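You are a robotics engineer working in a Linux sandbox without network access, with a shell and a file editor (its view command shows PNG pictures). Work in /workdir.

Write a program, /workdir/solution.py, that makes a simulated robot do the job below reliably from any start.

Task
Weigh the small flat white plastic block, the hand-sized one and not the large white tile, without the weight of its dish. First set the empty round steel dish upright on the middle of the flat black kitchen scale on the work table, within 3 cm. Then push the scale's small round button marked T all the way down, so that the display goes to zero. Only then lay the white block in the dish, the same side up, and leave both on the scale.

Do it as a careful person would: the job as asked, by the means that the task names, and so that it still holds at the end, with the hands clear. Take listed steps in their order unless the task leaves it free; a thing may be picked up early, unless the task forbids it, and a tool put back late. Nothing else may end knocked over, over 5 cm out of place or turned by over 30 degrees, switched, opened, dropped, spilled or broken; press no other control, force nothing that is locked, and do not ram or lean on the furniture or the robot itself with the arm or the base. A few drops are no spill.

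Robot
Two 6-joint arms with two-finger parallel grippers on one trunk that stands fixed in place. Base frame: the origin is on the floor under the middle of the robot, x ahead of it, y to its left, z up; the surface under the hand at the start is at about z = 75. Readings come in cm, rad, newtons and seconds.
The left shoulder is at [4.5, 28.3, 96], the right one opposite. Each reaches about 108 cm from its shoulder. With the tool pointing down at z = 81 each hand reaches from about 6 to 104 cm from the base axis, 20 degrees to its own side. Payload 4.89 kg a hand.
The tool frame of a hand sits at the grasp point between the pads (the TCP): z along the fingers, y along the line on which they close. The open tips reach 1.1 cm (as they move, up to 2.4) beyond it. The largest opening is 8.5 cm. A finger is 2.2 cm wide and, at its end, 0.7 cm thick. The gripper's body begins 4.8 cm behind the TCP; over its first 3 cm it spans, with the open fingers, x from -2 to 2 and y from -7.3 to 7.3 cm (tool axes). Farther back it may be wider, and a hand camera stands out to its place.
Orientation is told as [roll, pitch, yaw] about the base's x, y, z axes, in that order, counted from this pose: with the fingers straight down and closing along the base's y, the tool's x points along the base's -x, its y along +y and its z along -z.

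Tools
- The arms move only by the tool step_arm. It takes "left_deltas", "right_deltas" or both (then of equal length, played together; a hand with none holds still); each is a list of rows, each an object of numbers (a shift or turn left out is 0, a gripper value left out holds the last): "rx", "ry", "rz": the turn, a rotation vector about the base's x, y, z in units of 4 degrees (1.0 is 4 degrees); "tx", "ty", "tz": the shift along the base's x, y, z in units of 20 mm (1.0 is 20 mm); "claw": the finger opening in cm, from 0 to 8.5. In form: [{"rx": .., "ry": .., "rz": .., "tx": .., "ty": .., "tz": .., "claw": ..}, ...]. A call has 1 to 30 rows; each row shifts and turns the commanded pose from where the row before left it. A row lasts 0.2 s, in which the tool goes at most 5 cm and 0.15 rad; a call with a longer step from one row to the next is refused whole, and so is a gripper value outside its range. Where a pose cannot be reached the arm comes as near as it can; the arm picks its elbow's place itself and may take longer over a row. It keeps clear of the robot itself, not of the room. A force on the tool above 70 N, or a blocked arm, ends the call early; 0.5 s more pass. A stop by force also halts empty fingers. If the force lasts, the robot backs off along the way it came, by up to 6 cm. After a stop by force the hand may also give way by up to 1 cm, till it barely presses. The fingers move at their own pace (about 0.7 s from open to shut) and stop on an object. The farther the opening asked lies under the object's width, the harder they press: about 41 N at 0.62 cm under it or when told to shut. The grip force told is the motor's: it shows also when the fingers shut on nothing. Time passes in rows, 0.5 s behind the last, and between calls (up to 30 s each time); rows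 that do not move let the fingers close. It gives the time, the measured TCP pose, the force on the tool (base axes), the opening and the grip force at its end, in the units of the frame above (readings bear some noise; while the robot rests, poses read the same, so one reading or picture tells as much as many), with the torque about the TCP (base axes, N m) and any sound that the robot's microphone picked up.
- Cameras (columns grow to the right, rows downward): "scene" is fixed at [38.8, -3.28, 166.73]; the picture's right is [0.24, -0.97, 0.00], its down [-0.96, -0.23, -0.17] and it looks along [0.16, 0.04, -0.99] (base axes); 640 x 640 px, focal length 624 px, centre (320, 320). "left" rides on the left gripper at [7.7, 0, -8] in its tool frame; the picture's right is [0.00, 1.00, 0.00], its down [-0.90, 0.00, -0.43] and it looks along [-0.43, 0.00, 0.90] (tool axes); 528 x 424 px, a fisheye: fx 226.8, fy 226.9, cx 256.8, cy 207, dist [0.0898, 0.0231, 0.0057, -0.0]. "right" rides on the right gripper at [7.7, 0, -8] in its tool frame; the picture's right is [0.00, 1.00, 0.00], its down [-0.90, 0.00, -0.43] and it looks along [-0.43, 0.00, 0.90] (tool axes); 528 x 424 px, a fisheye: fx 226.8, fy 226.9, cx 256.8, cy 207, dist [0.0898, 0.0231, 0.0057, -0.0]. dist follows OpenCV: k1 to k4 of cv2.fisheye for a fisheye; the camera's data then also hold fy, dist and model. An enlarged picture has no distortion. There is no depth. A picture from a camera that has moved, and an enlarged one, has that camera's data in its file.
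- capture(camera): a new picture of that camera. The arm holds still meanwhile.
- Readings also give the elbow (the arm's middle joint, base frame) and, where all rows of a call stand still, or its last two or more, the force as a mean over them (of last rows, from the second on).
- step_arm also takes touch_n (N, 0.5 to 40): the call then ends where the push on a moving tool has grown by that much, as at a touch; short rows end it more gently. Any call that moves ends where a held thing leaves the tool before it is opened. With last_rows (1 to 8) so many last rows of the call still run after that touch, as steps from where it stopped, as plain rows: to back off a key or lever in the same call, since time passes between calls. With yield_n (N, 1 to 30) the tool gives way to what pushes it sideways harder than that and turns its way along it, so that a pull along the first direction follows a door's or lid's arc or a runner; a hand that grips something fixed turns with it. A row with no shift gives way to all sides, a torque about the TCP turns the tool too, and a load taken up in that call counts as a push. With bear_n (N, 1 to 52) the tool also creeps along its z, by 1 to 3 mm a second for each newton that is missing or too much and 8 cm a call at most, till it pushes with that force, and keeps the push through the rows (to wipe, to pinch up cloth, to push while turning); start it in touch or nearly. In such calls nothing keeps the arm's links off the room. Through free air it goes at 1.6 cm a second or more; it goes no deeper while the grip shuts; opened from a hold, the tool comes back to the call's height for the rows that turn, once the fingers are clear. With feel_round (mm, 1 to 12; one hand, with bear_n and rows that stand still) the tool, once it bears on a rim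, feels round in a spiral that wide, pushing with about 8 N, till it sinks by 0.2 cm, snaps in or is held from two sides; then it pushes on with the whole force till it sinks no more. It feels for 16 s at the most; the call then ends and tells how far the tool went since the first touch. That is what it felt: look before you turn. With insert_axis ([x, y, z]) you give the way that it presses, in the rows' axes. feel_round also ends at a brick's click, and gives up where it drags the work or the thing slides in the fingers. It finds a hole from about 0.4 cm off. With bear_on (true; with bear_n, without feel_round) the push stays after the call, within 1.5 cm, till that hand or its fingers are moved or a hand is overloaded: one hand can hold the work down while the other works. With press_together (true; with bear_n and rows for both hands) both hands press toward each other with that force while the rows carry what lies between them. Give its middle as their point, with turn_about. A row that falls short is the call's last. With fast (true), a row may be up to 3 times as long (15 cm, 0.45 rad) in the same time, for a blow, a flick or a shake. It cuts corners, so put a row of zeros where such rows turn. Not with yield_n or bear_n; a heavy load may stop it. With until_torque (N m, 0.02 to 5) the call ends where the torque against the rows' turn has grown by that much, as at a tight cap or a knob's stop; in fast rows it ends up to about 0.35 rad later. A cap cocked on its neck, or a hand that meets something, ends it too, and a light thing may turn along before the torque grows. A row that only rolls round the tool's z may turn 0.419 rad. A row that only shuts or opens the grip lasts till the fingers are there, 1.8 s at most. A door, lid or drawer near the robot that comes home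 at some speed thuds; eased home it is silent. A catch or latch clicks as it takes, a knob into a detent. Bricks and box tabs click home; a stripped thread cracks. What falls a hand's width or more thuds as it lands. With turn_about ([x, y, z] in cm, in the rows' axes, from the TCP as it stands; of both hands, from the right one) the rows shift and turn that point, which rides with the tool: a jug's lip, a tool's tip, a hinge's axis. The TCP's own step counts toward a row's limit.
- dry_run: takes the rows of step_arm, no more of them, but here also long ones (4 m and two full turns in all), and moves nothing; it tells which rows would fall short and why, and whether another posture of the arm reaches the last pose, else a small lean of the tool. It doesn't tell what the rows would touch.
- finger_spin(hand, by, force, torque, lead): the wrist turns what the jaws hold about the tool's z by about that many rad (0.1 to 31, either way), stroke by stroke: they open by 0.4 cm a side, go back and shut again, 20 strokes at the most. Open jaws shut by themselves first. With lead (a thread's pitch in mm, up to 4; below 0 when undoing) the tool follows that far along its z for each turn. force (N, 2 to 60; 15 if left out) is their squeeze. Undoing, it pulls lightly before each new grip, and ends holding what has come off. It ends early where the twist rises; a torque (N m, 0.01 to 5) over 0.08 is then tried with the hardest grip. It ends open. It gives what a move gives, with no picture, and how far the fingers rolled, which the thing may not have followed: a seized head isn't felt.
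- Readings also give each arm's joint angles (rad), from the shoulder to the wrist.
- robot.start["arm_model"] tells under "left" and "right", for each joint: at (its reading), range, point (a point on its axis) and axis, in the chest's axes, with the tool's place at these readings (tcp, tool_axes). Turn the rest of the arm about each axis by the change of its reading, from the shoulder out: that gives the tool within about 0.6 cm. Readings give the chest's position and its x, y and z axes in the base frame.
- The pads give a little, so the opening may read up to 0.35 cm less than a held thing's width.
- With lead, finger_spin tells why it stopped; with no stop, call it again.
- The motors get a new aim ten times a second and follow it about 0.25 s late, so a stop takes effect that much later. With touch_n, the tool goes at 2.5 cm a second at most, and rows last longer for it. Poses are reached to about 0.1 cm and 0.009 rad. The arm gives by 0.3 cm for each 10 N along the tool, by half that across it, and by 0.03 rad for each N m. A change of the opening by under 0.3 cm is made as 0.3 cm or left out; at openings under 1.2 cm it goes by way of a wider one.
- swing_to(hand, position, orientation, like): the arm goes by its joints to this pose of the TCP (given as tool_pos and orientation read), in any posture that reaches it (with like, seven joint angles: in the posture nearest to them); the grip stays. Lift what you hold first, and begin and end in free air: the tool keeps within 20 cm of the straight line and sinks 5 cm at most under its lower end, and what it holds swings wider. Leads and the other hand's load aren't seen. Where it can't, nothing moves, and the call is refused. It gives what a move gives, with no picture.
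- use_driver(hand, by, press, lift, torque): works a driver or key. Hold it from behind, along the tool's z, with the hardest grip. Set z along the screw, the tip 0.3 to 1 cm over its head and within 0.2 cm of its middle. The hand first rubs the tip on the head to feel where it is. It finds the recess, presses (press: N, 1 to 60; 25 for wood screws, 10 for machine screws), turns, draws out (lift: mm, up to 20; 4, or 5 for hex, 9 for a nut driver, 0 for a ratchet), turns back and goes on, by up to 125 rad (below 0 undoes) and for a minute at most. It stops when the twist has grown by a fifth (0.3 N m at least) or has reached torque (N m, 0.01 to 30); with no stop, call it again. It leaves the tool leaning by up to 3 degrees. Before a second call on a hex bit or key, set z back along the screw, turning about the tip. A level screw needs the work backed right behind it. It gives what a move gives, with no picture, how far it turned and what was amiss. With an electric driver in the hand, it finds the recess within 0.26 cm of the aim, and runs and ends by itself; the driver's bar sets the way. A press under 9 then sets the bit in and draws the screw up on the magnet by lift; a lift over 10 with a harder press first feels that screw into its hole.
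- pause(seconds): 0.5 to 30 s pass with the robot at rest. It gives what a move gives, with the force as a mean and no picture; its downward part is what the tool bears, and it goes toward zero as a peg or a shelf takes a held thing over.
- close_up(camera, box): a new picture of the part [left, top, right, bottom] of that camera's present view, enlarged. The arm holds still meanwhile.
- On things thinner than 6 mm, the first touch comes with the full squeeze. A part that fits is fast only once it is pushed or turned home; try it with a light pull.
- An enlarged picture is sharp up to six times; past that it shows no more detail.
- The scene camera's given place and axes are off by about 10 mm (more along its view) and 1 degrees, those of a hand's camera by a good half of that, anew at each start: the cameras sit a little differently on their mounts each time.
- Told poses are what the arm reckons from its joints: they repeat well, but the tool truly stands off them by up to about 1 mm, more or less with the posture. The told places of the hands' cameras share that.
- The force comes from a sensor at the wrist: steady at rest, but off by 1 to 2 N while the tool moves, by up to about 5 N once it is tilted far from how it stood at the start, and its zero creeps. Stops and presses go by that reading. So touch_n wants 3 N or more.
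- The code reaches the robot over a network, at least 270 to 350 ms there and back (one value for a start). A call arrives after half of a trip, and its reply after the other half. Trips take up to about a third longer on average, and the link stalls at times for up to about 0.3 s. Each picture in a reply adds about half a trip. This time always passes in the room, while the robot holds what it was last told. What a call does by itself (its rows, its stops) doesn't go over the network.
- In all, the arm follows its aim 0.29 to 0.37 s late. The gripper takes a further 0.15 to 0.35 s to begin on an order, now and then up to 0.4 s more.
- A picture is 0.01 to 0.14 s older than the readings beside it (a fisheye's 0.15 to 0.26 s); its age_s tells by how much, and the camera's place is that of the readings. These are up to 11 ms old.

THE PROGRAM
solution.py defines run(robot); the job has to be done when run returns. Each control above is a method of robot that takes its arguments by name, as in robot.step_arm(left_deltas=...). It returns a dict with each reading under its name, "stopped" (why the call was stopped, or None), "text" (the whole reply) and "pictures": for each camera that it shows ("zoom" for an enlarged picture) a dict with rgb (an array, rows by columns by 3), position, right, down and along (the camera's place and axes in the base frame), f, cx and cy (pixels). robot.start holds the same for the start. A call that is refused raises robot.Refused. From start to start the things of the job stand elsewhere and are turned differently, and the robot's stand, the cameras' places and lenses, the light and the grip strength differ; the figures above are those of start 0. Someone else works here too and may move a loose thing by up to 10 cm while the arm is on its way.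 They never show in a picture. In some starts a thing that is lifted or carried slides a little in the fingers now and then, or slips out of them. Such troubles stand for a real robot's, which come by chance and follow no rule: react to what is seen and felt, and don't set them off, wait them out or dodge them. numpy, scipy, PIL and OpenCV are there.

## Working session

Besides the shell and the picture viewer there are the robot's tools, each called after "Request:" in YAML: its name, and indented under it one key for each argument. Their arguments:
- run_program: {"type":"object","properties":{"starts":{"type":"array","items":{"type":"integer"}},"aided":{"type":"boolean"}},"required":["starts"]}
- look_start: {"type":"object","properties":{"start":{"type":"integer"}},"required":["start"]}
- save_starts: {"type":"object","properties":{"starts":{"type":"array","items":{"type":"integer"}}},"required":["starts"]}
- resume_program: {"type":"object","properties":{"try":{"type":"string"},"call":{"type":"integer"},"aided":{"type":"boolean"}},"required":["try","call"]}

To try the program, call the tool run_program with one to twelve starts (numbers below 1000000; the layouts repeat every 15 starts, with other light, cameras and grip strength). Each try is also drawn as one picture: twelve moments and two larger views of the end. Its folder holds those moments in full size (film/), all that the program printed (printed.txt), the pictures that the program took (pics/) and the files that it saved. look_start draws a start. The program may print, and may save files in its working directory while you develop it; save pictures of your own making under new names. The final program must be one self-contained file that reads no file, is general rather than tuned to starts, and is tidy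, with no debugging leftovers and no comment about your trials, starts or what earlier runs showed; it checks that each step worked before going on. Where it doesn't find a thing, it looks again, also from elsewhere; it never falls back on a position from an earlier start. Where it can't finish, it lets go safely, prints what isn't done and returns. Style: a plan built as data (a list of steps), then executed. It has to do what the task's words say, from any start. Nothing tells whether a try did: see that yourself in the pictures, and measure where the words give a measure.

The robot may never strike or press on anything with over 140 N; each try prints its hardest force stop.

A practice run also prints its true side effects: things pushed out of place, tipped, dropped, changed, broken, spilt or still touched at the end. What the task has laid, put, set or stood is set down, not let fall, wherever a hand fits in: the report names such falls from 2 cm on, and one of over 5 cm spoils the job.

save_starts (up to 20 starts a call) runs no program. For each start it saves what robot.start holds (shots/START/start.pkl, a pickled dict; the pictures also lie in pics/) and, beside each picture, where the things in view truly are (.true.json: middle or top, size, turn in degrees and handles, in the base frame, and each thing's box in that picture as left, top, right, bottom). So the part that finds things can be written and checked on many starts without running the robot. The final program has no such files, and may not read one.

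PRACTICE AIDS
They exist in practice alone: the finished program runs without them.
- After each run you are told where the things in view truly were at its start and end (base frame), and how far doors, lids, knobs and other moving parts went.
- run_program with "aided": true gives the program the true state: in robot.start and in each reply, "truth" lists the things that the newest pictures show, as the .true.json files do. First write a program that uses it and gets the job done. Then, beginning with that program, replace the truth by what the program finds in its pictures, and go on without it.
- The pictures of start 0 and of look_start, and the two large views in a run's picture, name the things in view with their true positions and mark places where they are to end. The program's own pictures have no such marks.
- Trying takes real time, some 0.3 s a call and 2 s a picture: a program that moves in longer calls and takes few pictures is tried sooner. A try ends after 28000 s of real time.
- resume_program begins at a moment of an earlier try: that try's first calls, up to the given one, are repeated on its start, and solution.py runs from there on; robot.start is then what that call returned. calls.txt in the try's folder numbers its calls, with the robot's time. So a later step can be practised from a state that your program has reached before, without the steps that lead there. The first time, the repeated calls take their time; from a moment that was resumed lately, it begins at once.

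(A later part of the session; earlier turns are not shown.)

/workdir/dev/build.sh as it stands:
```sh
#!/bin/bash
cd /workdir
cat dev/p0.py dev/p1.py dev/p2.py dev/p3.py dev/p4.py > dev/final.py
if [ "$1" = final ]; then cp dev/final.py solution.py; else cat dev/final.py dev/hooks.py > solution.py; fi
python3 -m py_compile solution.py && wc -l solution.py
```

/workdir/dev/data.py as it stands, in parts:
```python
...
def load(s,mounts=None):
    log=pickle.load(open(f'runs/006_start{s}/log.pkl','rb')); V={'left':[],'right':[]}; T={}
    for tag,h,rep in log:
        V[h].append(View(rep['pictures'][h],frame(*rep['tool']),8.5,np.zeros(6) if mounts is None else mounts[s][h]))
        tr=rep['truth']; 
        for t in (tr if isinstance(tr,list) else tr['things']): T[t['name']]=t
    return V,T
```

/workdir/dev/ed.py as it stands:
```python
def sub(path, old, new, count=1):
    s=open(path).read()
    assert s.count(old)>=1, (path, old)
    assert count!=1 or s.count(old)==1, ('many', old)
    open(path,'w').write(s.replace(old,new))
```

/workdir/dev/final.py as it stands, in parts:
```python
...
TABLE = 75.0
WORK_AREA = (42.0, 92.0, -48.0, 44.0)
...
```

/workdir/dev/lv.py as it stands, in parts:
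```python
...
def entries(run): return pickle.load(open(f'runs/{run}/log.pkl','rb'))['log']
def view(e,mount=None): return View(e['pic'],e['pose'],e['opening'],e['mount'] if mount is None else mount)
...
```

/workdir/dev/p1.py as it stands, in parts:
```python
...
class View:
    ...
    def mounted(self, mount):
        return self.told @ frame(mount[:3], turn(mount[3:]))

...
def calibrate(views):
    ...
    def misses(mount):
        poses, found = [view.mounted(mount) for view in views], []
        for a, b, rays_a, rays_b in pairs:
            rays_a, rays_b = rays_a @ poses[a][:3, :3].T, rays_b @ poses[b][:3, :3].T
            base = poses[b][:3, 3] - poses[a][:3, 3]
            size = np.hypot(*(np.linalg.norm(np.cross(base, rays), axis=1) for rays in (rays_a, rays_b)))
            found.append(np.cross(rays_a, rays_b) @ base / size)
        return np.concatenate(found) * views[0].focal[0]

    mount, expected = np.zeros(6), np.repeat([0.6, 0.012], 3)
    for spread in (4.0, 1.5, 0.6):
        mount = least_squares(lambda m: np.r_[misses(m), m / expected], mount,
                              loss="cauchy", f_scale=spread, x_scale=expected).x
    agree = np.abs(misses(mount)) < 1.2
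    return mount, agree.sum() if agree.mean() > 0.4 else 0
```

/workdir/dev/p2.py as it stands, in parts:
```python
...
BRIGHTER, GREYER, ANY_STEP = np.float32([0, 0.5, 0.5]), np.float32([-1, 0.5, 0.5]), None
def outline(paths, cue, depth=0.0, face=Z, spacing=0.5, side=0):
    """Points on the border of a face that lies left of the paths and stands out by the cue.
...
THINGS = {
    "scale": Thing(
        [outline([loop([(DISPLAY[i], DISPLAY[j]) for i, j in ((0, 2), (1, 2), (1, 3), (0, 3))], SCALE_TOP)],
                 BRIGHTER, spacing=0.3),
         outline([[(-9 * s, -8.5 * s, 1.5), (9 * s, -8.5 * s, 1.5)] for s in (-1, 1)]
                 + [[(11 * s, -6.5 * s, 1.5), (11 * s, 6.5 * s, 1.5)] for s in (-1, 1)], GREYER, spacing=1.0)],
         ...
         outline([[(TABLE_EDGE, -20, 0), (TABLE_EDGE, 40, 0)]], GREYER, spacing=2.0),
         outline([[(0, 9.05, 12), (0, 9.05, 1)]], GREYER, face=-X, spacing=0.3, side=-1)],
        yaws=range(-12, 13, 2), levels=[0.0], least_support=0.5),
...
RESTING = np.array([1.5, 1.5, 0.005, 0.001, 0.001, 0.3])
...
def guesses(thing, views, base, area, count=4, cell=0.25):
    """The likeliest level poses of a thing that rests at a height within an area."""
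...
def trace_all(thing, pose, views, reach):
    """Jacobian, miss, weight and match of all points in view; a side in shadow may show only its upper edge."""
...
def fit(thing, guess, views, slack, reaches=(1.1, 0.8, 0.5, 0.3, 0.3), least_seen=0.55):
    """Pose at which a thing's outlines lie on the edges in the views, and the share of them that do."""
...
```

```bash
cd /workdir && wc dev/p4.py && sed -n 1,420p dev/p4.py
```

```text
  508  2790 24700 dev/p4.py


# ---------------------------------------------------------------- the job

SURVEY = [tool((44, 22, 102), 0, 20), tool((45, 6, 95), -35, 25), tool((45, -12, 96), 0, 30),
          tool((45, -22, 92), 45, 20)]
IDLE = tool((28, -48, 108))
DETOURS = [(0, 0, 0), (0, 0, 3), (0, 0, 7), (-5, 0, 2), (-10, 0, 6), (-5, 8, 8), (-16, 0, 14)]
HOVER = 3.4
ROOM = 1.5
SPREAD = 7.5
ON_SCALE = ("table", "scale", "dish", "block")
SEATING_TURNS = (0.0, 8.5, -8.5)

# Finger openings round a thing, on it, and the range that they read when they hold it.
Jaws = namedtuple("Jaws", "open shut least most")
JAWS = {"dish": Jaws(3.0, 0.0, 0.1, 1.2), "block": Jaws(8.0, 5.0, 5.5, 6.8)}
Load = namedtuple("Load", "name in_hand taken_from")


def dish_grips():
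    """Hand poses in the dish's frame that pinch its wall, with what speaks against each."""
    for bearing, lean, flip in product(range(0, 360, 15), (0, 8, 15), (0, 180)):
        wall = flat(0, 0, 0, bearing - 90) @ frame((0, 7.2, DISH_TOP), turn(X, -18))
        grip = wall @ tool((0, 0, -2.5), flip, lean)
        yield backed(grip, tip_reach(0.4)), 0.3 * abs(lean - 8)


def block_grips():
    """Hand poses in the block's frame that take it by its long sides."""
    for yaw, lean, offset in product((90, -90), (0, 10, -10, 20, -20), (0, -1, 1)):
        grip = tool((0, offset - 0.2, 0.25 + 1.1 * abs(np.sin(np.radians(lean)))), yaw, lean)
        yield backed(grip, tip_reach(BLOCK_WIDTH)), 0.3 * abs(lean) + 4 * abs(offset)


def block_presses():
    """Hand poses in the block's frame with the finger tips spread along its top, so that it turns with them."""
    for flip, yaw, lean in product((0, 180), (0, 15, -15), (15, 30)):
        press = tool((0, -0.2, BLOCK_TOP), flip + yaw, lean) @ frame((-1.1, 0, -tip_reach(SPREAD)))
        yield press, 0.4 * lean + 0.2 * abs(yaw)


def slide_between(start, end):
    """A move on the table as one vector: shift along x and y, and turn as way at the block's corners."""
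    shift, spin = difference(start, end)
    return np.array([shift[0], shift[1], 5 * spin[2]])


def awkwardness(pose):
    """How far the hand is turned from having its camera towards the robot."""
    return 0.1 * abs(np.degrees(np.arctan2(-pose[1, 0], -pose[0, 0])) + 10)


class Job:
    """What the robot knows of the table, and the things that its left hand can do there."""

    def __init__(self, robot):
        readings = dict(robot.start)
        self.robot, self.arm, self.idle_arm = robot, Arm(robot, "left", readings), Arm(robot, "right", readings)
        self.mount = np.zeros(6)
        self.at, self.missed_at, self.unsure, self.snags = {}, {}, set(), []
        self.load = None
        self.surveyed = self.tared = self.withdrawn = False
        self.push, self.survey_rise = 15.0, 0.0

    # ------------------------------------------------------------ clearance and routes

    def gap(self, points, radii=0.0, touching=()):
        """Least distance from spheres to the things on the table, bar the load and those named."""
        skipped = (*touching, self.load and self.load.name)
        return min(((distances(name, pose, points) - radii).min()
                    for name, pose in self.at.items() if name not in skipped), default=np.inf)

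    def clearance(self, pose, opening, touching=()):
        """Room round the arm and its load with the hand at a pose."""
        links = self.arm.spheres(pose)
        if links is None:
            return -np.inf
        hand = hand_spheres(round(opening, 1))
        if self.load:
            hand = np.r_[hand, np.pad(apply(self.load.in_hand, SKINS[self.load.name]), ((0, 0), (0, 1)))]
        return self.gap(np.r_[links[:, :3], apply(pose, hand[:, :3])], np.r_[links[:, 3], hand[:, 3]], touching)

    def best(self, options, room_at, room=ROOM, least=0.4):
        """The cheapest option with enough room or, failing that, the roomiest if it will do; else None."""
        roomiest, most = None, least
        for option, _ in sorted(options, key=lambda pair: pair[1]):
            found = room_at(option)
            if found >= room:
                return option
            if found > most:
                roomiest, most = option, found
        return roomiest

    def route(self, goal):
        """Corners of a clear way to a pose; it may be as tight as its ends only near them."""
        start, opening = self.arm.pose, self.arm.opening
        first, last = (min(self.clearance(pose, opening), ROOM) - 0.15 for pose in (start, goal))
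        rise = goal[2, 3] - start[2, 3]
        ways = [[start, shifted(start, out), shifted(goal, back), goal] for out, back
                in product(DETOURS + [(0, 0, max(rise, 0))], DETOURS + [(0, 0, max(-rise, 0))])]
        for way in sorted(ways, key=lambda way: poses_along(way, 100)[-1][1]):
            samples = poses_along(way)
            total = samples[-1][1]
            if all(self.clearance(pose, opening) >= min(ROOM - 0.2, first + 0.1 * gone, last + 0.1 * (total - gone))
                   for stagger in (2, 0, 1, 3) for pose, gone in samples[stagger::4]):
                return way[1:]
        raise Setback("there is no clear way for the hand")

    def travel(self, goal, opening=None):
        self.withdrawn = False
        if opening is not None and opening < self.arm.opening - 0.3:
            self.arm.grip(opening)
        for pose in self.route(goal):
            self.arm.move(pose, 1.8 if self.load else 3.0)
        if opening is not None and opening > self.arm.opening + 0.3:
            self.arm.grip(opening)

    def carry(self, place):
        """Bring the load to a pose, keeping it low for as much of the way as is clear."""
        start, goal = self.arm.pose, self.hand_for(place)
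        if goal[2, 3] > start[2, 3] + 2:
            line = poses_along([shifted(goal, (start[2, 3] - goal[2, 3]) * Z), start], 2.0)
            stop = next((pose for pose, _ in line if self.clearance(pose, self.arm.opening, ("table",)) > 2.5), start)
            if apart(stop, start) > 5:
                self.travel(stop)
        self.travel(goal)

    # ------------------------------------------------------------ looking

    def look(self):
        picture = self.robot.capture(camera="left")["pictures"]["left"]
        return View(picture, self.arm.pose, self.arm.opening, self.mount)

    def look_from(self, pose):
        self.travel(pose, 8.5)
        return self.look()

    def look_at(self, target, yaw, distance=15.0):
        """A picture of a spot from about that side, from as steeply above as the room allows."""
        def room_at(pose):
            rims = np.c_[ring(5.0, 6), np.full(6, 2.0)] + target
            sight = np.linspace(apply(pose, (7.7, 0, -8)), rims, 14)[:-1].reshape(-1, 3)
            return min(self.clearance(pose, 8.5), 3 * distances("locker", self.at["locker"], sight).min() + 3)

        options = [(tool(target, yaw + swing, lean) @ frame((-3, 0, -distance)), lean + 0.6 * abs(swing))
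                   for lean in (0, 12, 24, 36, 48) for swing in (0, -20, 20, -40, 40)]
        pose = self.best(options, room_at, room=3.0, least=ROOM)
        if pose is None:
            raise Setback("there is no room to look closely")
        return self.look_from(pose)

    def search(self, name, views, area=WORK_AREA):
        return find(THINGS[name], views, area, (TABLE, TABLE + SCALE_TOP) if name != "scale" else ())

    def survey(self):
        """Clear the view, find the furniture, calibrate the hand camera and find the three things."""
        if not self.at:
            for arm in (self.idle_arm, self.arm):
                arm.move(shifted(arm.pose, -max(arm.pose[0, 3] - 42, 0) * X), 4.0)
            self.idle_arm.move(IDLE, 4.0)
        rise, self.survey_rise = self.survey_rise, self.survey_rise + 4.0
        views = [self.look_from(shifted(pose, rise * Z)) for pose in SURVEY]
        self.locate(views, ("locker", "scale"), 10)
        views += [self.look_at(apply(self.at["scale"], (-2, -4, 0)), yaw + 4 * rise, distance)
                  for yaw, distance in ((-60, 16), (0, 10), (60, 16))]
        self.locate(views, THINGS, 50)
        self.surveyed = True

    def locate(self, views, names, least_marks):
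        """Calibrate the camera on these views, by at least so many marks, and find things in them."""
        mount, marks = calibrate(views)
        if marks < least_marks:
            raise Setback("the hand camera could not be calibrated")
        self.mount = mount
        for view in views:
            view.pose = view.mounted(mount)
        for name in names:
            pose = self.search(name, views)
            if pose is None:
                raise Setback(f"the {name} was not found")
            self.at[name] = pose
        self.at["table"] = self.at["locker"]

    def refresh(self):
        """Look again, from two sides, at each thing that was handled or may have moved."""
        for attempt in range(8):
            if not self.unsure:
                return
            name = next(name for name in ("dish", "block", "scale") if name in self.unsure)
            target = self.at[name][:3, 3]
            yaws = (30, -35) if self.arm.pose[1, 0] < 0 else (-35, 30)
            views = [self.look_at(target, yaw + (0, 20, -20)[attempt % 3]) for yaw in yaws]
            area = target[[0, 0, 1, 1]] + [-18, 18, -18, 18]
            for other in sorted(self.unsure):
                if other != name and apart(self.at[other], frame(target)) > 8:
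                    continue
                pose = self.search(other, views, area)
                if pose is not None:
                    self.at[other] = pose
                    if apart(pose, frame(target)) < 9:
                        self.unsure.discard(other)
                elif other == name and attempt % 2:
                    pose = self.search(name, views + [self.look_from(pose) for pose in SURVEY])
                    self.at[name] = self.at[name] if pose is None else pose
        if self.unsure:
            raise Setback(f"lost sight of the {' and the '.join(sorted(self.unsure))}")

    def recognise(self, name, view):
        """The pose of a resting thing in a picture, provided that it is still where it was."""
        known = self.at[name]
        pose, support = refit(THINGS[name], known, view, RESTING, [known])
        if support > THINGS[name].least_support - 0.2 and apart(pose, known) < 1.5:
            return pose
        if name in self.missed_at and apart(self.missed_at[name], known) < 0.5:
            return known  # missed here before, and then found here by a closer look
        self.missed_at[name] = known
        self.unsure.add(name)
        raise Setback(f"the {name} is not where it was")

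    def check_load(self):
        """See how the load sits in the fingers; gives the picture."""
        name, view = self.load.name, self.look()
        slid = [self.arm.pose @ frame((along, 0, 0), turn(Y, swing)) @ self.load.in_hand
                for along, swing in product((0, -1.2, 1.2), (0, -12, 12, -24, 24))]
        pose, support = refit(THINGS[name], self.arm.pose @ self.load.in_hand, view, LOOSE, slid)
        if not self.holds(name) or support < THINGS[name].least_support - 0.15:
            raise Setback(f"the {name} does not sit in the fingers as it should")
        self.load = self.load._replace(in_hand=inverse(self.arm.pose) @ pose)
        self.at[name] = pose
        return view

    # ------------------------------------------------------------ taking and leaving

    def holds(self, name):
        return JAWS[name].least < self.arm.opening < JAWS[name].most

    def is_raised(self, name):
        return self.at[name][2, 3] > TABLE + 0.3

    def is_on_scale(self, name):
        return self.is_raised(name) and apart(self.at[name], self.at["scale"]) < 17

    def reach_room(self, name, pose, opening):
        touching = (name, "table", "scale") if self.is_on_scale(name) else (name, "table")
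        return min(self.clearance(pose, opening, touching), self.clearance(backed(pose, HOVER), opening, touching))

    def choose_grip(self, name, grips, room, least=0.2, place=None):
        """The handiest grip on a thing that has room, where the thing is or at another place."""
        place = self.at[name] if place is None else place

        def room_at(grip):
            found = self.reach_room(name, place @ grip, JAWS[name].open)
            if name == "dish":
                return min(found, self.clearance(self.over_pan(place) @ grip, JAWS[name].open, ON_SCALE))
            return found

        options = [(grip, cost + awkwardness(place @ grip)) for grip, cost in grips if awkwardness(place @ grip) < 12]
        return self.best(options, room_at, room, least)

    def hover_over(self, name, spot, opening, height=HOVER):
        """Bring the hand just short of a pose in a thing's frame, and see that the thing is still there."""
        self.travel(backed(self.at[name] @ spot, height), opening)
        self.at[name] = self.recognise(name, self.look())
        self.arm.move(backed(self.at[name] @ spot, height), 1.0)
        return self.at[name] @ spot

    def take(self, name, grip, lift):
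        if grip is None:
            raise Setback(f"there is no room to take the {name}")
        pose = self.hover_over(name, grip, JAWS[name].open)
        self.unsure.add(name)
        if self.arm.feel(pose, 6.0, 0.5) and np.linalg.norm(difference(self.arm.pose, pose)[0]) > 0.4:
            raise Setback(f"the fingers met something on the way to the {name}")
        self.arm.grip(JAWS[name].shut)
        self.load = Load(name, inverse(self.arm.pose) @ self.at[name], self.at[name])
        if not self.holds(name):
            raise Setback(f"the fingers missed the {name}")
        self.arm.move(shifted(self.arm.pose, lift * Z), 0.8)
        self.check_load()

    def hand_for(self, pose):
        """Where the hand has to be for its load to have this pose."""
        return pose @ inverse(self.load.in_hand)

    def lower(self, pose, leeway):
        """Lower the load on to a place by touch; tells how far above it the load came to rest."""
        goal = self.hand_for(pose)
        self.arm.move(shifted(goal, (self.arm.pose[2, 3] - goal[2, 3]) * Z), 0.8)
        touched = self.arm.feel(shifted(goal, -1.6 * Z), 4.0, 0.2)
        height = self.arm.pose[2, 3] - goal[2, 3]
        if not self.holds(self.load.name) or not touched or height > leeway:
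            raise Setback(f"the {self.load.name} did not come down as it should")
        return height

    def release(self):
        name = self.load.name
        self.at[name], self.load = self.arm.pose @ self.load.in_hand, None
        self.arm.grip(min(JAWS[name].open, 7.4))
        self.arm.move(backed(self.arm.pose, HOVER), 1.0)

    def return_load(self):
        """Take the load back to where it came from."""
        if self.load and self.holds(self.load.name):
            if apart(self.load.taken_from, self.arm.pose @ self.load.in_hand) > 1.5:
                self.travel(self.hand_for(shifted(self.load.taken_from, 2.5 * Z)))

    def let_go(self):
        """Set down whatever is in the hand, and leave the hand free."""
        if self.load:
            self.unsure |= {self.load.name, "dish", "scale"}
            if self.holds(self.load.name):
                height = (self.arm.pose @ self.load.in_hand)[2, 3] - TABLE
                self.arm.feel(shifted(self.arm.pose, -(height + 1.5) * Z), 4.0)
            self.release()
        elif self.clearance(self.arm.pose, self.arm.opening) < ROOM:
            self.arm.move(backed(self.arm.pose, HOVER), 1.0)

    # ------------------------------------------------------------ the dish

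    def over_pan(self, dish, rise=0.0):
        return flat(*apply(self.at["scale"], PAN) + rise * Z, yaw_of(dish))

    def dish_is_centred(self):
        dish = self.at["dish"]
        pan = self.over_pan(dish)
        return (apart(dish, pan) < (2.0 if self.tared else 1.3)
                and abs(dish[2, 3] - pan[2, 3]) < 0.6 and tilt_of(dish) < 5)

    def set_dish(self):
        grip = self.choose_grip("dish", dish_grips(), room=2.0)
        self.take("dish", grip, max(TABLE + SCALE_TOP + 1.8 - self.at["dish"][2, 3], 1.0))
        self.unsure.add("scale")
        if self.is_on_scale("block"):
            self.unsure.add("block")
        else:
            self.tared = False
        self.carry(self.over_pan(self.at["dish"], 1.8))
        view = self.check_load()
        view.hide(apply(self.at["dish"], SKINS["dish"]))
        if fit(THINGS["scale"], self.at["scale"], [view], RESTING, (0.5, 0.3), least_seen=0.1)[1] < 0.4:
            raise Setback("the scale is not where it was")
        self.lower(self.over_pan(self.at["dish"]), 1.2)
        self.release()

    # ------------------------------------------------------------ the button

    def tare(self):
        if self.is_on_scale("block"):
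            raise Setback("the block is on the scale already")
        scale = self.at["scale"]
        presses = [(backed(tool(BUTTON, yaw, lean), tip_reach(0)), 0.6 * lean)
                   for yaw in range(0, 360, 15) for lean in (0, 8)]
        press = self.best([(press, cost + awkwardness(scale @ press)) for press, cost in presses],
                          lambda press: self.reach_room("scale", scale @ press, 0.0), room=1.0, least=0.2)
        if press is None:
            raise Setback("there is no room to reach the button")
        pose = self.hover_over("scale", press, 0.0, 3.0)
        if not self.arm.feel(backed(pose, -1.0), 4.0, 0.2) or self.arm.pose[2, 3] > pose[2, 3] + 0.6:
            raise Setback("the fingers did not come down on the button")
        self.arm.bear(self.push)
        self.arm.move(backed(pose, HOVER), 1.5)
        for yaw in (0, -35, 35):
            view = self.look_at(apply(self.at["scale"], (-4, 0, SCALE_TOP)), yaw)
            self.at.update({name: self.recognise(name, view) for name in ("scale", "dish")})
            if shows_zero(view, self.at["scale"]):
                self.tared = True
                return
        self.push = min(self.push + 12, 50)
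        raise Setback("the display does not show zero")

    # ------------------------------------------------------------ the block

    def block_is_in_dish(self):
        inside = inverse(self.at["dish"]) @ self.at["block"]
        return apart(inside, np.eye(4)) < 1.5 and inside[2, 3] < DISH_FLOOR + 1.7 and tilt_of(inside) < 12

    def block_is_free(self):
        return self.is_raised("block") or self.choose_grip("block", block_grips(), 2.0, 2.0) is not None

    def slide_plan(self):
        """A press on the block and a pose to slide it to, at which the fingers have room round it."""
        start, locker = self.at["block"], self.at["locker"]
        presses = sorted(block_presses(), key=lambda pair: pair[1] + awkwardness(start @ pair[0]))
        presses = [press for press, _ in presses if self.reach_room("block", start @ press, SPREAD) > ROOM]
        grips = [grip for grip in block_grips() if grip[1] < 7]

        def block_gap(pose):
            return self.gap(apply(pose, SKINS["block"]), touching=("block", "table"))

        def repeats_snag(end):
            move = slide_between(start, end)
            return any(move @ snag > 0.6 * np.linalg.norm(move) * np.linalg.norm(snag) for snag in self.snags)

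        ends = [nudged(start, locker[:3, :3] @ (x, y, 0), np.radians(spin) * Z) for x, y, spin
                in product((0, 1, -1, 2.5, -2.5, 5, -5), range(-12, 25, 3), range(-90, 91, 15))]
        for end in sorted(ends, key=lambda end: np.linalg.norm(slide_between(start, end))) if presses else ():
            if (inverse(locker) @ end)[0, 3] < TABLE_EDGE + 3.5 or block_gap(end) < 1.0 or repeats_snag(end):
                continue
            way = [pose for pose, _ in poses_along([start, end], 2.0)]
            if min(map(block_gap, way)) < min(block_gap(start) - 0.1, 0.6):
                continue
            if self.choose_grip("block", grips, 2.5, 2.5, end) is None:
                continue
            for press in presses:
                if all(self.reach_room("block", pose @ press, SPREAD) > ROOM for pose in way[::-1]):
                    return press, end
        raise Setback("there is no way to slide the block into the open")

    def slide_block(self):
        press, end = self.slide_plan()
        pose = self.hover_over("block", press, SPREAD)
        self.unsure.add("block")
        if not self.arm.feel(backed(pose, -0.7), 4.0) or self.arm.pose[2, 3] > pose[2, 3] + 0.6:
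            raise Setback("the fingers did not come down on the block")
        self.arm.bear(8.0, *difference(pose, end @ press))
        self.at["block"] = end
        self.arm.grip(8.5)
        self.arm.move(backed(self.arm.pose, HOVER), 1.5)
        self.refresh()
```

```bash
cd /workdir && sed -n 420,510p dev/p4.py; cat dev/hooks.py; cat dev/t14.py; cat dev/t11.py; ls runs
```

```text
        self.refresh()
        lag = slide_between(self.at["block"], end)
        if np.linalg.norm(lag) > 2.0:
            self.snags.append(lag)

    def over_dish(self, yaw, rise=0.0):
        """Pose of the block with its outer corners equally far from the dish's wall."""
        return flat(*apply(self.at["dish"], (0, 0, DISH_FLOOR + rise)), yaw) @ frame((0.17, 0.04, 0))

    def lay_block(self):
        self.take("block", self.choose_grip("block", block_grips(), room=2.5), 2.0)
        above = DISH_TOP - DISH_FLOOR + 1.3

        def room_at(yaw):
            return min(self.clearance(self.hand_for(self.over_dish(yaw, above)), BLOCK_WIDTH, ("dish",)),
                       *(self.clearance(self.hand_for(self.over_dish(yaw + spin)), 7.4, ON_SCALE)
                         for spin in SEATING_TURNS))

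        now = yaw_of(self.at["block"])
        yaw = self.best([(now + spin, 0.04 * abs(spin) + awkwardness(self.hand_for(self.over_dish(now + spin))))
                         for spin in range(-120, 121, 15)], room_at, room=1.2)
        if yaw is None:
            raise Setback("there is no room to lay the block in the dish")
        self.carry(self.over_dish(yaw, above))
        view = self.check_load()
        view.hide(apply(self.at["block"], SKINS["block"] * [1.08, 1.05, 1]))
        self.at["dish"] = self.recognise("dish", view)
        if not self.dish_is_centred():
            raise Setback("the dish has left the middle of the scale")
        self.unsure |= {"dish", "scale"}
        self.seat_block(yaw)
        self.release()

    def seat_block(self, yaw):
        """The block's corners meet the dish's wall, so feel for the turn at which it goes deepest."""
        heights = {}
        for spin in SEATING_TURNS:
            heights[spin] = self.lower(self.over_dish(yaw + spin), 2.2)
            self.arm.move(shifted(self.arm.pose, 0.8 * Z), 0.8)
        self.lower(self.over_dish(yaw + min(heights, key=heights.get)), 2.2)

    # ------------------------------------------------------------ the end

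    def withdraw(self):
        view = self.look_from(SURVEY[0])
        for name in ("scale", "dish", "block"):
            self.recognise(name, view)
        self.withdrawn = True

    def stand_back(self):
        self.travel(SURVEY[0])


# ---------------------------------------------------------------- the plan

Step = namedtuple("Step", "aim action done tries")
PLAN = [
    Step("find the scale, the dish and the block", Job.survey, lambda job: job.surveyed, 3),
    Step("look again at what has moved", Job.refresh, lambda job: not job.unsure, 20),
    Step("set the dish on the middle of the scale", Job.set_dish, Job.dish_is_centred, 6),
    Step("push T so that the display shows zero", Job.tare, lambda job: job.tared, 6),
    Step("slide the block to where the fingers fit round it", Job.slide_block, Job.block_is_free, 5),
    Step("lay the block in the dish", Job.lay_block, Job.block_is_in_dish, 6),
    Step("take the hand clear and see that all still holds", Job.withdraw, lambda job: job.withdrawn, 4),
]


def attempt(aim, action, job):
    """Do one action; tells whether it went without a setback."""
    try:
        action(job)
    except Setback as setback:
        print(f"While trying to {aim}: {setback}.")
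        return False
    return True


def run(robot):
    job, tried = Job(robot), Counter()
    while step := next((step for step in PLAN if not step.done(job)), None):
        if tried[step.aim] == step.tries:
            attempt("stand back", Job.stand_back, job)
            print("Not done:", "; ".join(later.aim for later in PLAN[PLAN.index(step):]))
            return
        tried[step.aim] += 1
        if not attempt(step.aim, step.action, job):
            attempt("take the load back", Job.return_load, job)
            attempt("let go", Job.let_go, job)
    print("Done: the block lies in the dish on the tared scale.")


# ---- dev hooks
import pickle, time as _t
np.set_printoptions(precision=2, suppress=True, linewidth=200)
_SUP = []; _LOG = []; _TR = {}; _F = open('dev.txt', 'w')
def _p(*a): print(*a, file=_F, flush=True)
_NAMES = {'scale': 'kitchen scale', 'dish': 'steel parts dish', 'block': 'white plastic block'}
def _ps(p): return '%s y%.0f t%.1f' % (p[:3, 3].round(2), yaw_of(p), tilt_of(p))
def _err(name, p):
    t = _TR.get(_NAMES.get(name))
    if t is None or p is None: return ''
    c = apply(p, (0, 0, {'scale': .9, 'dish': 2.1, 'block': .7}[name]))
    return 'ERR %s tilt %s' % ((c - t['centre']).round(2), t.get('tilt')) + (' dyaw %.1f' % ((yaw_of(p) + 2.7 - t['yaw'] + 180) % 360 - 180) if name == 'block' else '')
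class _Robot:
    def __init__(s, r): s.r = r; s.start = r.start; s.Refused = r.Refused; s.n = 0
    def capture(s, **k):
        s.n += 1; rep = s.r.capture(**k); tr = rep.get('truth')
        for t in (tr if isinstance(tr, list) else tr['things']) if tr else []: _TR[t['name']] = t
        s.pic = rep['pictures']['left']; return rep
    def step_arm(s, **k):
        s.n += 1; rep = s.r.step_arm(**k); h = 'left' if 'left_deltas' in k else 'right'; rows = k[h + '_deltas']
        _p('   #%d t%.0f' % (s.n, rep['time_s']), h[0], len(rows), {a: b for a, b in k.items() if 'deltas' not in a} or '', rows[0].get('claw', ''), rep[h + '_tool_pos'], np.degrees(rep[h + '_orientation']).round(0), 'F', rep[h + '_ft_force'], 'w', rep[h + '_gripper_width'], rep['stopped'] or '')
        return rep
_look = Job.look
def _look2(s):
    v = _look(s); _LOG.append(dict(n=s.robot.n, pic=s.robot.pic, pose=s.arm.pose, opening=s.arm.opening, truth=dict(_TR), at=dict(s.at), load=tuple(s.load) if s.load else None, mount=s.mount)); _p('   #%d picture' % s.robot.n); return v
Job.look = _look2
_fit, _find, _cal, _depth = fit, find, calibrate, [0]
def _name(th): return next(k for k, v in THINGS.items() if v is th)
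def fit(th, g, views, *a, **k):
    p, sup = _fit(th, g, views, *a, **k); _SUP.append(round(float(sup), 2))
    _p('      ' + '    ' * _depth[0] + 'fit', _name(th), len(views), _ps(p), 'sup %.2f' % sup, _err(_name(th), p)); return p, sup
def find(th, *a):
    _depth[0] = 1; p = _find(th, *a); _depth[0] = 0
    _p('      FIND', _name(th), None if p is None else _ps(p), _err(_name(th), p)); return p
def calibrate(v):
    m, n = _cal(v); _p('      MOUNT', n, m[:3], np.degrees(m[3:])); return m, n
_sz = shows_zero
def shows_zero(*a):
    r = _sz(*a); _p('      ZERO', r); return r
_cl = Job.check_load
def _cl2(s):
    _depth[0] = 1; n = s.load.name; was = s.arm.pose @ s.load.in_hand
    try: return _cl(s)
    finally:
        _depth[0] = 0; sh, sp = difference(was, s.at[n])
        _p('      LOAD', n, _ps(s.at[n]), 'sups', _SUP[-16], max(_SUP[-15:]), 'slid', sh.round(1), np.degrees(sp).round(0), _err(n, s.at[n]))
Job.check_load = _cl2
def _wrap(st):
    def act(job):
        _p('STEP', st.aim)
        try: st.action(job)
        except Setback as e: _p('SETBACK', e); raise
    return st._replace(action=act)
PLAN = [_wrap(st) for st in PLAN]
_run = run
def run(robot):
    try: _run(_Robot(robot))
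    finally: pickle.dump(dict(start={k: v for k, v in robot.start.items() if k != 'pictures'}, log=_LOG), open('log.pkl', 'wb'))
import re,glob,sys
exec(open('dev/lv.py').read().split("if __name__")[0])
for d in sorted(sum((glob.glob(f'runs/{r}_start*') for r in sys.argv[1:]),[])):
    L=entries(d[5:]); e=L[7]; sc=np.array(e['truth']['kitchen scale']['centre']); tr=np.array([sc[0]-.3,sc[1]-38.5]); th=THINGS['locker']
    m4,n4=calibrate([view(x,np.zeros(6)) for x in L[:4]]); print(d[5:],n4,end=' ')
    for V in ([view(x,m4) for x in L[:4]],[view(x,e['mount']) for x in L[:7]]):
        F=[fit(th,g,V,RESTING) for g,_ in guesses(th,V,TABLE,WORK_AREA,count=8)]
        p,s=max(F[:4],key=lambda f:f[1]); fp,fs=max([f for f in F if np.linalg.norm(f[0][:2,3]-tr)>3.5] or [(np.eye(4),0)],key=lambda f:f[1])
        print('|',(p[:2,3]-tr).round(1),'%.2f'%s,'false %.2f'%fs,(fp[:2,3]-tr).round(),end=' ')
    print()
import re,glob,sys
from multiprocessing import Pool
exec(open('dev/lv.py').read().split("if __name__")[0])
src=open('dev/p1.py').read(); src=src[src.index('def calibrate'):].replace('def calibrate','def calibrate2')
src=src.replace('''            found.append(np.cross(rays_a, rays_b) @ base / size)
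''','''            found.append(np.cross(rays_a, rays_b) @ base / size)
            if W:
                ranges = [(TABLE - poses[k][2, 3]) / rays[:, 2:] for k, rays in ((a, rays_a), (b, rays_b))]
                gap = base + ranges[1] * rays_b - ranges[0] * rays_a
                extra.append(W * gap @ (base / np.linalg.norm(base)) / np.hypot(*ranges)[:, 0])
''').replace('for view in views], []','for view in views], []; extra = []').replace('return np.concatenate(found) *','return np.concatenate(found + extra) *').replace('(views):','(views, W):').replace('np.abs(misses(mount)) < 1.2','np.abs(misses(mount))[:sum(len(p[2]) for p in pairs)] < 1.2')
exec(src)
def one(d):
    L=entries(d[5:]); V=[view(e,np.zeros(6)) for e in L[:7]]
    m0=calibrate(V[:4])
    for v in V: v.pose=v.mounted(np.zeros(6) if m0 is None else m0)
    out=[]
    for W in (0,0.5,1.0):
        m=calibrate2(V,W); errs=[]
        for e in L[7:]:
            v=view(e,m)
            if e['load']:
                n=e['load'][0]; p,s=max((fit(THINGS[n],e['pose']@e['load'][1],[v],LOOSE,r) for r in ((.3,.3,.3,.2),(1.2,.8,.5,.3,.2))),key=lambda f:f[1])
                errs.append((0 if n=='dish' else 1,*(apply(p,(0,0,2.1 if n=='dish' else .7))-e['truth'][NAMES[n]]['centre']),s))
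            else:
                for n in ('dish','block','scale'):
                    t=e['truth'][NAMES[n]]
                    if np.linalg.norm(e['pose'][:3,3]-t['centre'])<17 and np.linalg.norm(e['at'][n][:2,3]-t['centre'][:2])<.6 and abs(e['at'][n][2,3]-t['foot_top_z'][0])<.3:
                        p,s=fit(THINGS[n],e['at'][n],[v],RESTING,(.3,.3,.3,.2)); errs.append((2+('dish','block','scale').index(n),*(p[:2,3]-t['centre'][:2]),0,s))
        out.append((m,np.array(errs)))
    return d,out
if __name__=='__main__':
    res=Pool(2).map(one,sorted(sum((glob.glob(f'runs/{r}_start*') for r in sys.argv[1:]),[])))
    for d,out in res: print(d[5:],*[(o[0][:3], round(float(o[1][o[1][:,0]<2,3].mean()),2)) for o in out])
    for k in range(3):
        E=np.concatenate([o[k][1] for _,o in res])
        for c,n in enumerate(('dish in hand','block in hand','dish','block','scale')):
            e=E[E[:,0]==c]; xy=np.hypot(e[:,1],e[:,2])
            print(k,n,len(e),'xy %.2f max %.2f z %.2f sd %.2f min %.2f sup %.2f min %.2f'%(xy.mean(),xy.max(),e[:,3].mean(),e[:,3].std(),e[:,3].min(),e[:,4].mean(),e[:,4].min()))
002_start0
003_start0
004_start3
005_start3
006_start1
006_start13
006_start17
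006_start20
006_start22
006_start26
006_start29
006_start4
006_start8
006_start9
007_start0
008_start0
008_start8
009_start0
009_start1
009_start2
009_start3
009_start4
009_start5
009_start6
009_start7
010_start2
011_start30
011_start33
011_start38
011_start39
011_start40
011_start41
011_start42
011_start43
011_start44
```

```bash
cd /workdir && cat dev/lv.py; nproc; time python3 dev/t14.py 009 011
```

```text
import pickle,sys
exec(open('dev/final.py').read())
np.set_printoptions(precision=2,suppress=True,linewidth=200)
NAMES={'scale': 'kitchen scale', 'dish': 'steel parts dish', 'block': 'white plastic block'}
def entries(run): return pickle.load(open(f'runs/{run}/log.pkl','rb'))['log']
def view(e,mount=None): return View(e['pic'],e['pose'],e['opening'],e['mount'] if mount is None else mount)
def draw(v,poses,k=1.3,label=''):
    im=(255*(v.rgb/255)**0.8*(0.6+0.4*v.valid[...,None]))[:,:,::-1].astype(np.uint8); im=cv2.resize(im,None,fx=k,fy=k,interpolation=cv2.INTER_CUBIC)
    for n,p in poses.items():
        if n in THINGS:
            for o in THINGS[n].outlines:
                for q in v.project(apply(p,o.points)): cv2.circle(im,tuple(int(x) for x in (q+.5)*k),1,(0,255,0),-1)
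    cv2.putText(im,label,(5,20),0,0.7,(0,255,255),2); return im
def sheet(ims,cols=3):
    while len(ims)%cols: ims.append(np.zeros_like(ims[0]))
    cv2.imwrite('dev/v.png',np.vstack([np.hstack(ims[i:i+cols]) for i in range(0,len(ims),cols)]))
if __name__=='__main__':
    L=entries(sys.argv[1]); ims=[]
    for e in L:
        if str(e['n']) in sys.argv[2:]:
            at=dict(e['at'])
            if e['load']: at[e['load'][0]]=e['pose']@e['load'][1]
            ims.append(draw(view(e),at,label=str(e['n'])))
    sheet(ims)
2
009_start0 140 | [-0.1 -0. ] 0.73 false 0.63 [-0. -4.] | [-0.   0.1] 0.71 false 0.65 [-0. -4.] 
009_start1 50 | [-0.   0.2] 0.76 false 0.56 [-11. -29.] | [-0.2  0.1] 0.74 false 0.54 [-11. -29.] 
009_start2 113 | [-0.9 -0.2] 0.68 false 0.59 [-12. -29.] | [-0.1 -0.1] 0.66 false 0.51 [-0. -5.] 
009_start3 167 | [-0.2  0.1] 0.75 false 0.53 [-0. -7.] | [-0.1  0.2] 0.75 false 0.51 [-0. -7.] 
009_start4 159 | [-1.4 -0.2] 0.64 false 0.62 [-12. -29.] | [-0.3 -0.2] 0.71 false 0.57 [-0. -4.] 
009_start5 103 | [-0.5 -0.2] 0.76 false 0.63 [-11. -29.] | [ 0.1 -0.1] 0.77 false 0.55 [ 0. -4.] 
009_start6 82 | [-0.6 -0.2] 0.74 false 0.53 [-1. -8.] | [-0.1 -0.1] 0.72 false 0.58 [-0. -4.] 
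009_start7 57 | [-2.3 -0.4] 0.58 false 0.56 [-12. -29.] | [-0.2 -0. ] 0.77 false 0.55 [-11. -29.] 
011_start30 180 | [-0.5 -0.5] 0.75 false 0.58 [-0. -7.] | [-0.  -0.3] 0.71 false 0.65 [-0. -4.] 
011_start33 69 | [-0.2  0. ] 0.74 false 0.60 [-0. -4.] | [-0.2  0.1] 0.73 false 0.59 [-0. -4.] 
011_start38 73 | [-0.5  0. ] 0.69 false 0.50 [-0.  7.] | [-0.2  0. ] 0.69 false 0.54 [-0.  4.] 
011_start39 134 | [0.2 0.1] 0.80 false 0.56 [0. 6.] | [-0.1  0. ] 0.73 false 0.55 [-0. -6.] 
011_start40 62 | [-0.2 -0.1] 0.71 false 0.60 [-0. -4.] | [-0.5 -0.1] 0.67 false 0.59 [-0. -4.] 
011_start41 82 | [0. 0.] 0.80 false 0.56 [-11. -29.] | [0.1 0. ] 0.78 false 0.54 [-11. -29.] 
011_start42 106 | [-0.5 -0.2] 0.76 false 0.48 [-1.  5.] | [-0.2 -0.1] 0.75 false 0.55 [-0. -4.] 
011_start43 87 | [0.1 0.1] 0.67 false 0.54 [ 0. -4.] | [-0.1  0.1] 0.65 false 0.55 [-0. -4.] 
011_start44 157 | [-0.6 -0.3] 0.76 false 0.58 [-1. -6.] | [-0.2 -0.2] 0.71 false 0.60 [-0. -4.] 
real	0m34.053s
user	0m33.694s
sys	0m2.273s
```

```bash
cd /workdir && cat > dev/t15.py <<'EOF'
import re,glob,sys
from multiprocessing import Pool
exec(open('dev/lv.py').read().split("if __name__")[0])
src=open('dev/p1.py').read(); src=src[src.index('def calibrate'):].replace('def calibrate','def calibrate2')
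src=src.replace('''            found.append(np.cross(rays_a, rays_b) @ base / size)
''','''            found.append(np.cross(rays_a, rays_b) @ base / size)
            if W:
                ranges = [(TABLE - poses[k][2, 3]) / rays[:, 2:] for k, rays in ((a, rays_a), (b, rays_b))]
                gap = base + ranges[1] * rays_b - ranges[0] * rays_a
                extra.append(W * gap @ (base / np.linalg.norm(base)) / np.hypot(*ranges)[:, 0])
''').replace('for view in views], []','for view in views], []; extra = []').replace('return np.concatenate(found) *','return np.concatenate(found + extra) *').replace('(views):','(views, W):').replace('np.abs(misses(mount)) < 1.2','np.abs(misses(mount))[:sum(len(p[2]) for p in pairs)] < 1.2')
exec(src)
th=THINGS['locker']
parts=[outline([[(10, 9.05, 0), (0, 9.05, 0)]], GREYER, side=1),outline([[(0, 9.05, 0), (0, -9.05, 0)]], GREYER, side=1),outline([[(0, -9.05, 0), (4, -9.05, 0)]], GREYER, side=1)]+th.outlines[1:]
def per(p,V): return np.array([np.mean(trace_all(th._replace(outlines=[o]),p,V,0.2)[3]) for o in parts]).round(2)
def one(d):
    L=entries(d[5:]); e=L[7]; sc=np.array(e['truth']['kitchen scale']['centre']); tr=np.array([sc[0]-.3,sc[1]-38.5])
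    m4,n4=calibrate2([view(x,np.zeros(6)) for x in L[:4]],1.0); out=f'{d[5:]} {n4} '
    m7,n7=calibrate2([view(x,m4) for x in L[:7]],1.0)
    for V in ([view(x,m4) for x in L[:4]],[view(x,m7) for x in L[:7]]):
        F=[fit(th,g,V,RESTING) for g,_ in guesses(th,V,TABLE,WORK_AREA,count=8)]
        p,s=max(F[:4],key=lambda f:f[1]); fp,fs=max([f for f in F if np.linalg.norm(f[0][:2,3]-tr)>3.5] or [(np.eye(4),0)],key=lambda f:f[1])
        out+=f'\n   | {(p[:2,3]-tr).round(1)} {s:.2f} {per(p,V)} false {fs:.2f} {(fp[:2,3]-tr).round()} {per(fp,V)}'
    return out
if __name__=='__main__':
    import warnings; warnings.simplefilter('ignore')
    for o in Pool(2).map(one,sorted(sum((glob.glob(f'runs/{r}_start*') for r in sys.argv[1:]),[]))): print(o)
EOF
python3 dev/t15.py 009 011 2>&1 | grep -v Warn
```

```text
009_start0 140 
   | [0.1 0.1] 0.74 [0.3  0.75  nan 0.9  0.91] false 0.64 [ 0. -5.] [0.12 0.68  nan 0.9  0.  ]
   | [-0.  0.] 0.71 [0.38 0.72  nan 0.9  0.91] false 0.64 [-0. -5.] [0.18 0.74  nan 0.9  0.  ]
009_start1 51 
   | [-0.1  0.2] 0.76 [0.23 0.83 0.79 0.75 0.91] false 0.56 [-11. -29.] [0.82 0.84  nan 0.07  nan]
   | [-0.2  0.1] 0.74 [0.43 0.79 0.8  0.77 0.91] false 0.56 [-11. -29.] [0.84 0.85  nan 0.05  nan]
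009_start2 113 
   | [ 0. -0.] 0.68 [0.11 0.61 0.82 0.8  0.91] false 0.58 [-11. -29.] [0.79 0.83  nan 0.11  nan]
   | [-0.  -0.1] 0.65 [0.1  0.59 0.83 0.83 0.91] false 0.54 [-0. -4.] [0.14 0.46  nan 0.81  nan]
009_start3 166 
   | [-0.1  0.1] 0.75 [0.52 0.77  nan 0.86 0.84] false 0.53 [-0. -7.] [0.03 0.57  nan 0.85 0.01]
   | [-0.1  0.1] 0.74 [0.57 0.74  nan 0.86 0.85] false 0.59 [-0. -4.] [0.09 0.69  nan 0.86 0.  ]
009_start4 159 
   | [-0.2 -0.1] 0.74 [0.11 0.77  nan 0.79 0.93] false 0.54 [-0. -4.] [0.24 0.62  nan 0.79 0.01]
   | [-0.3 -0.2] 0.70 [0.1  0.73 0.84 0.82 0.93] false 0.56 [-0. -4.] [0.21 0.61  nan 0.81 0.  ]
009_start5 104 
   | [ 0.1 -0.1] 0.79 [0.38 0.81 0.82 0.8  0.94] false 0.53 [ 0. -5.] [0.04 0.67  nan 0.79 0.  ]
   | [ 0.  -0.1] 0.77 [0.5  0.78 0.83 0.8  0.94] false 0.55 [ 0. -4.] [0.08 0.7   nan 0.79 0.  ]
009_start6 81 
   | [ 0.  -0.1] 0.75 [0.05 0.77  nan 0.86 0.9 ] false 0.57 [ 0. -4.] [0.16 0.67  nan 0.86 0.  ]
   | [-0.  -0.1] 0.72 [0.11 0.75  nan 0.87 0.9 ] false 0.59 [-0. -4.] [0.19 0.66  nan 0.87 0.  ]
009_start7 55 
   | [ 0.  -0.1] 0.82 [0.23 0.85  nan 0.85 0.92] false 0.56 [0. 6.] [0.06 0.6  0.   0.86 0.22]
   | [-0.2 -0. ] 0.77 [0.19 0.8  0.83 0.87 0.92] false 0.54 [-11. -29.] [0.85 0.88  nan 0.03  nan]
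011_start30 180 
   | [-0.1 -0.4] 0.76 [0.39 0.76  nan 0.94 0.86] false 0.55 [-0. -8.] [0.01 0.6   nan 0.94 0.01]
   | [-0.1 -0.3] 0.71 [0.43 0.68  nan 0.95 0.87] false 0.64 [-0. -4.] [0.18 0.69  nan 0.95 0.  ]
011_start33 69 
   | [-0.2  0.1] 0.74 [0.46 0.75  nan 0.83 0.91] false 0.60 [-0. -4.] [0.07 0.68  nan 0.83 0.01]
   | [-0.2  0. ] 0.72 [0.48 0.71  nan 0.82 0.91] false 0.59 [-0. -4.] [0.08 0.67  nan 0.81 0.01]
011_start38 73 
   | [-0.1 -0. ] 0.69 [0.7  0.58  nan 0.82  nan] false 0.50 [-0.  7.] [0.06 0.62 0.01 0.83 0.08]
   | [-0.2 -0. ] 0.70 [0.57 0.61  nan 0.84  nan] false 0.51 [-0.  6.] [0.04 0.58 0.01 0.86 0.16]
011_start39 136 
   | [-0.   0.1] 0.80 [0.28 0.87 0.67 0.9  0.8 ] false 0.57 [-0.  5.] [0.07 0.71 0.08 0.91 0.11]
   | [-0.  0.] 0.73 [0.14 0.84 0.68 0.9  0.8 ] false 0.55 [-0. -6.] [0.14 0.67  nan 0.91 0.01]
011_start40 62 
   | [-0.1 -0. ] 0.71 [0.31 0.74  nan 0.86 0.86] false 0.60 [-0. -4.] [0.09 0.64  nan 0.86 0.02]
   | [-0.3 -0.2] 0.70 [0.34 0.71  nan 0.89 0.84] false 0.61 [-0. -5.] [0.11 0.64  nan 0.87 0.01]
011_start41 82 
   | [0.1 0. ] 0.80 [0.4  0.82 0.77 0.82 0.93] false 0.54 [-11. -29.] [0.67 0.83  nan 0.07  nan]
   | [ 0. -0.] 0.78 [0.52 0.8  0.77 0.82 0.93] false 0.55 [-11. -29.] [0.67 0.84  nan 0.07  nan]
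011_start42 106 
   | [-0.1 -0.1] 0.77 [0.35 0.79 0.84 0.77 0.94] false 0.55 [-0. -4.] [0.1  0.71  nan 0.78 0.  ]
   | [-0.2 -0.1] 0.75 [0.49 0.74 0.84 0.8  0.94] false 0.56 [-0. -4.] [0.12 0.74  nan 0.8  0.  ]
011_start43 87 
   | [0.  0.1] 0.68 [0.28 0.75  nan 0.72 0.9 ] false 0.53 [ 0. -4.] [0.09 0.66  nan 0.7  0.  ]
   | [-0.   0.1] 0.65 [0.29 0.69  nan 0.74 0.89] false 0.55 [-0. -4.] [0.12 0.68  nan 0.73 0.  ]
011_start44 155 
   | [-0.1 -0.2] 0.76 [0.08 0.81 0.77 0.85 0.91] false 0.60 [-0. -4.] [0.15 0.71  nan 0.85 0.  ]
   | [-0.1 -0.2] 0.71 [0.16 0.75 0.78 0.87 0.91] false 0.61 [-0. -4.] [0.19 0.72  nan 0.87 0.01]
```

```bash
cd /workdir && cat dev/ed.py && python3 - <<'EOF'
import sys; sys.path.insert(0,'dev')
from ed import sub
sub('dev/p1.py','''        poses, found = [view.mounted(mount) for view in views], []
''','''        """Pixels by which the two rays to each mark miss each other, and miss meeting on the table."""
        poses, found = [view.mounted(mount) for view in views], []
''')
sub('dev/p1.py','''            found.append(np.cross(rays_a, rays_b) @ base / size)
        return np.concatenate(found) * views[0].focal[0]
''','''            range_a, range_b = (TABLE - poses[a][2, 3]) / rays_a[:, 2], (TABLE - poses[b][2, 3]) / rays_b[:, 2]
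            gap = base + range_b[:, None] * rays_b - range_a[:, None] * rays_a
            found.append([np.cross(rays_a, rays_b) @ base / size,
                          gap @ base / np.linalg.norm(base) / np.hypot(range_a, range_b)])
        return np.hstack(found) * views[0].focal[0]
''')
sub('dev/p1.py','np.r_[misses(m), m / expected]','np.r_[misses(m).ravel(), m / expected]')
sub('dev/p1.py','np.abs(misses(mount)) < 1.2','np.abs(misses(mount)[0]) < 1.2')
sub('dev/p2.py','face=-X, spacing=0.3, side=-1','face=-X, spacing=0.18, side=-1')
EOF
dev/build.sh && python3 dev/t14.py 009 011; python3 - <<'EOF'
import glob,json
for f in sorted(glob.glob('/workdir/shots/*/pics/*scene*.true.json'))[:40]:
    t=json.load(open(f)); t=t if isinstance(t,list) else t['things']
    print(f.split('/')[3],[x['foot_top_z'] for x in t if x['name']=='kitchen scale'],end='; ')
EOF
```

```text
def sub(path, old, new, count=1):
    s=open(path).read()
    assert s.count(old)>=1, (path, old)
    assert count!=1 or s.count(old)==1, ('many', old)
    open(path,'w').write(s.replace(old,new))
1194 solution.py
009_start0 140 | [0.1 0.1] 0.75 false 0.63 [ 0. -5.] | [-0.   0.1] 0.72 false 0.64 [-0. -4.] 
009_start1 51 | [-0.1  0.1] 0.78 false 0.56 [-11. -29.] | [-0.2  0.1] 0.75 false 0.54 [-11. -29.] 
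009_start2 113 | [ 0. -0.] 0.70 false 0.58 [-11. -29.] | [-0.1 -0.1] 0.68 false 0.51 [-0. -5.] 
009_start3 166 | [-0.1  0.1] 0.76 false 0.51 [-0. -7.] | [-0.1  0.2] 0.75 false 0.50 [-0. -7.] 
009_start4 159 | [-0.2 -0.2] 0.76 false 0.51 [-0. -4.] | [-0.3 -0.2] 0.73 false 0.54 [-0. -4.] 
009_start5 104 | [ 0.1 -0.1] 0.81 false 0.50 [ 0. -4.] | [ 0.1 -0.1] 0.78 false 0.52 [ 0. -4.] 
009_start6 81 | [ 0.  -0.1] 0.76 false 0.53 [ 0. -4.] | [-0.1 -0.1] 0.74 false 0.55 [-0. -6.] 
009_start7 55 | [ 0.  -0.1] 0.84 false 0.53 [0. 6.] | [-0.2 -0. ] 0.78 false 0.55 [-11. -29.] 
011_start30 180 | [-0.1 -0.3] 0.76 false 0.52 [-0. -8.] | [-0.  -0.3] 0.72 false 0.64 [-0. -4.] 
011_start33 69 | [-0.2  0.1] 0.75 false 0.60 [-0. -4.] | [-0.2  0.1] 0.73 false 0.59 [-0. -4.] 
011_start38 73 | [-0.1 -0. ] 0.69 false 0.47 [-9. 38.] | [-0.2  0. ] 0.69 false 0.45 [-0.  8.] 
011_start39 136 | [-0.   0.1] 0.80 false 0.51 [-0.  6.] | [-0.1  0. ] 0.74 false 0.49 [-0. -6.] 
011_start40 62 | [-0.1 -0. ] 0.72 false 0.59 [-0. -4.] | [-0.5 -0.1] 0.68 false 0.59 [-0. -4.] 
011_start41 82 | [0.1 0. ] 0.81 false 0.54 [-11. -29.] | [0.1 0. ] 0.79 false 0.54 [-11. -29.] 
011_start42 106 | [-0.1 -0.1] 0.79 false 0.51 [-0. -4.] | [-0.2 -0.1] 0.76 false 0.52 [-0. -4.] 
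011_start43 87 | [0.  0.1] 0.69 false 0.51 [ 0. -4.] | [-0.1  0.1] 0.66 false 0.53 [-0. -4.] 
011_start44 155 | [-0.1 -0.2] 0.78 false 0.57 [-0. -4.] | [-0.2 -0.2] 0.72 false 0.58 [-0. -4.] 
0 [[75.0, 76.8]]; 1 [[75.0, 76.8]]; 10 [[75.0, 76.8]]; 11 [[75.0, 76.8]]; 12 [[75.0, 76.8]]; 13 [[75.0, 76.8]]; 14 [[75.0, 76.8]]; 15 [[75.0, 76.8]]; 16 [[75.0, 76.8]]; 17 [[75.0, 76.8]]; 18 [[75.0, 76.8]]; 19 [[75.0, 76.8]]; 2 [[75.0, 76.8]]; 3 [[75.0, 76.8]]; 4 [[75.0, 76.8]]; 5 [[75.0, 76.8]]; 6 [[75.0, 76.8]]; 7 [[75.0, 76.8]]; 8 [[75.0, 76.8]]; 9 [[75.0, 76.8]]; 
```

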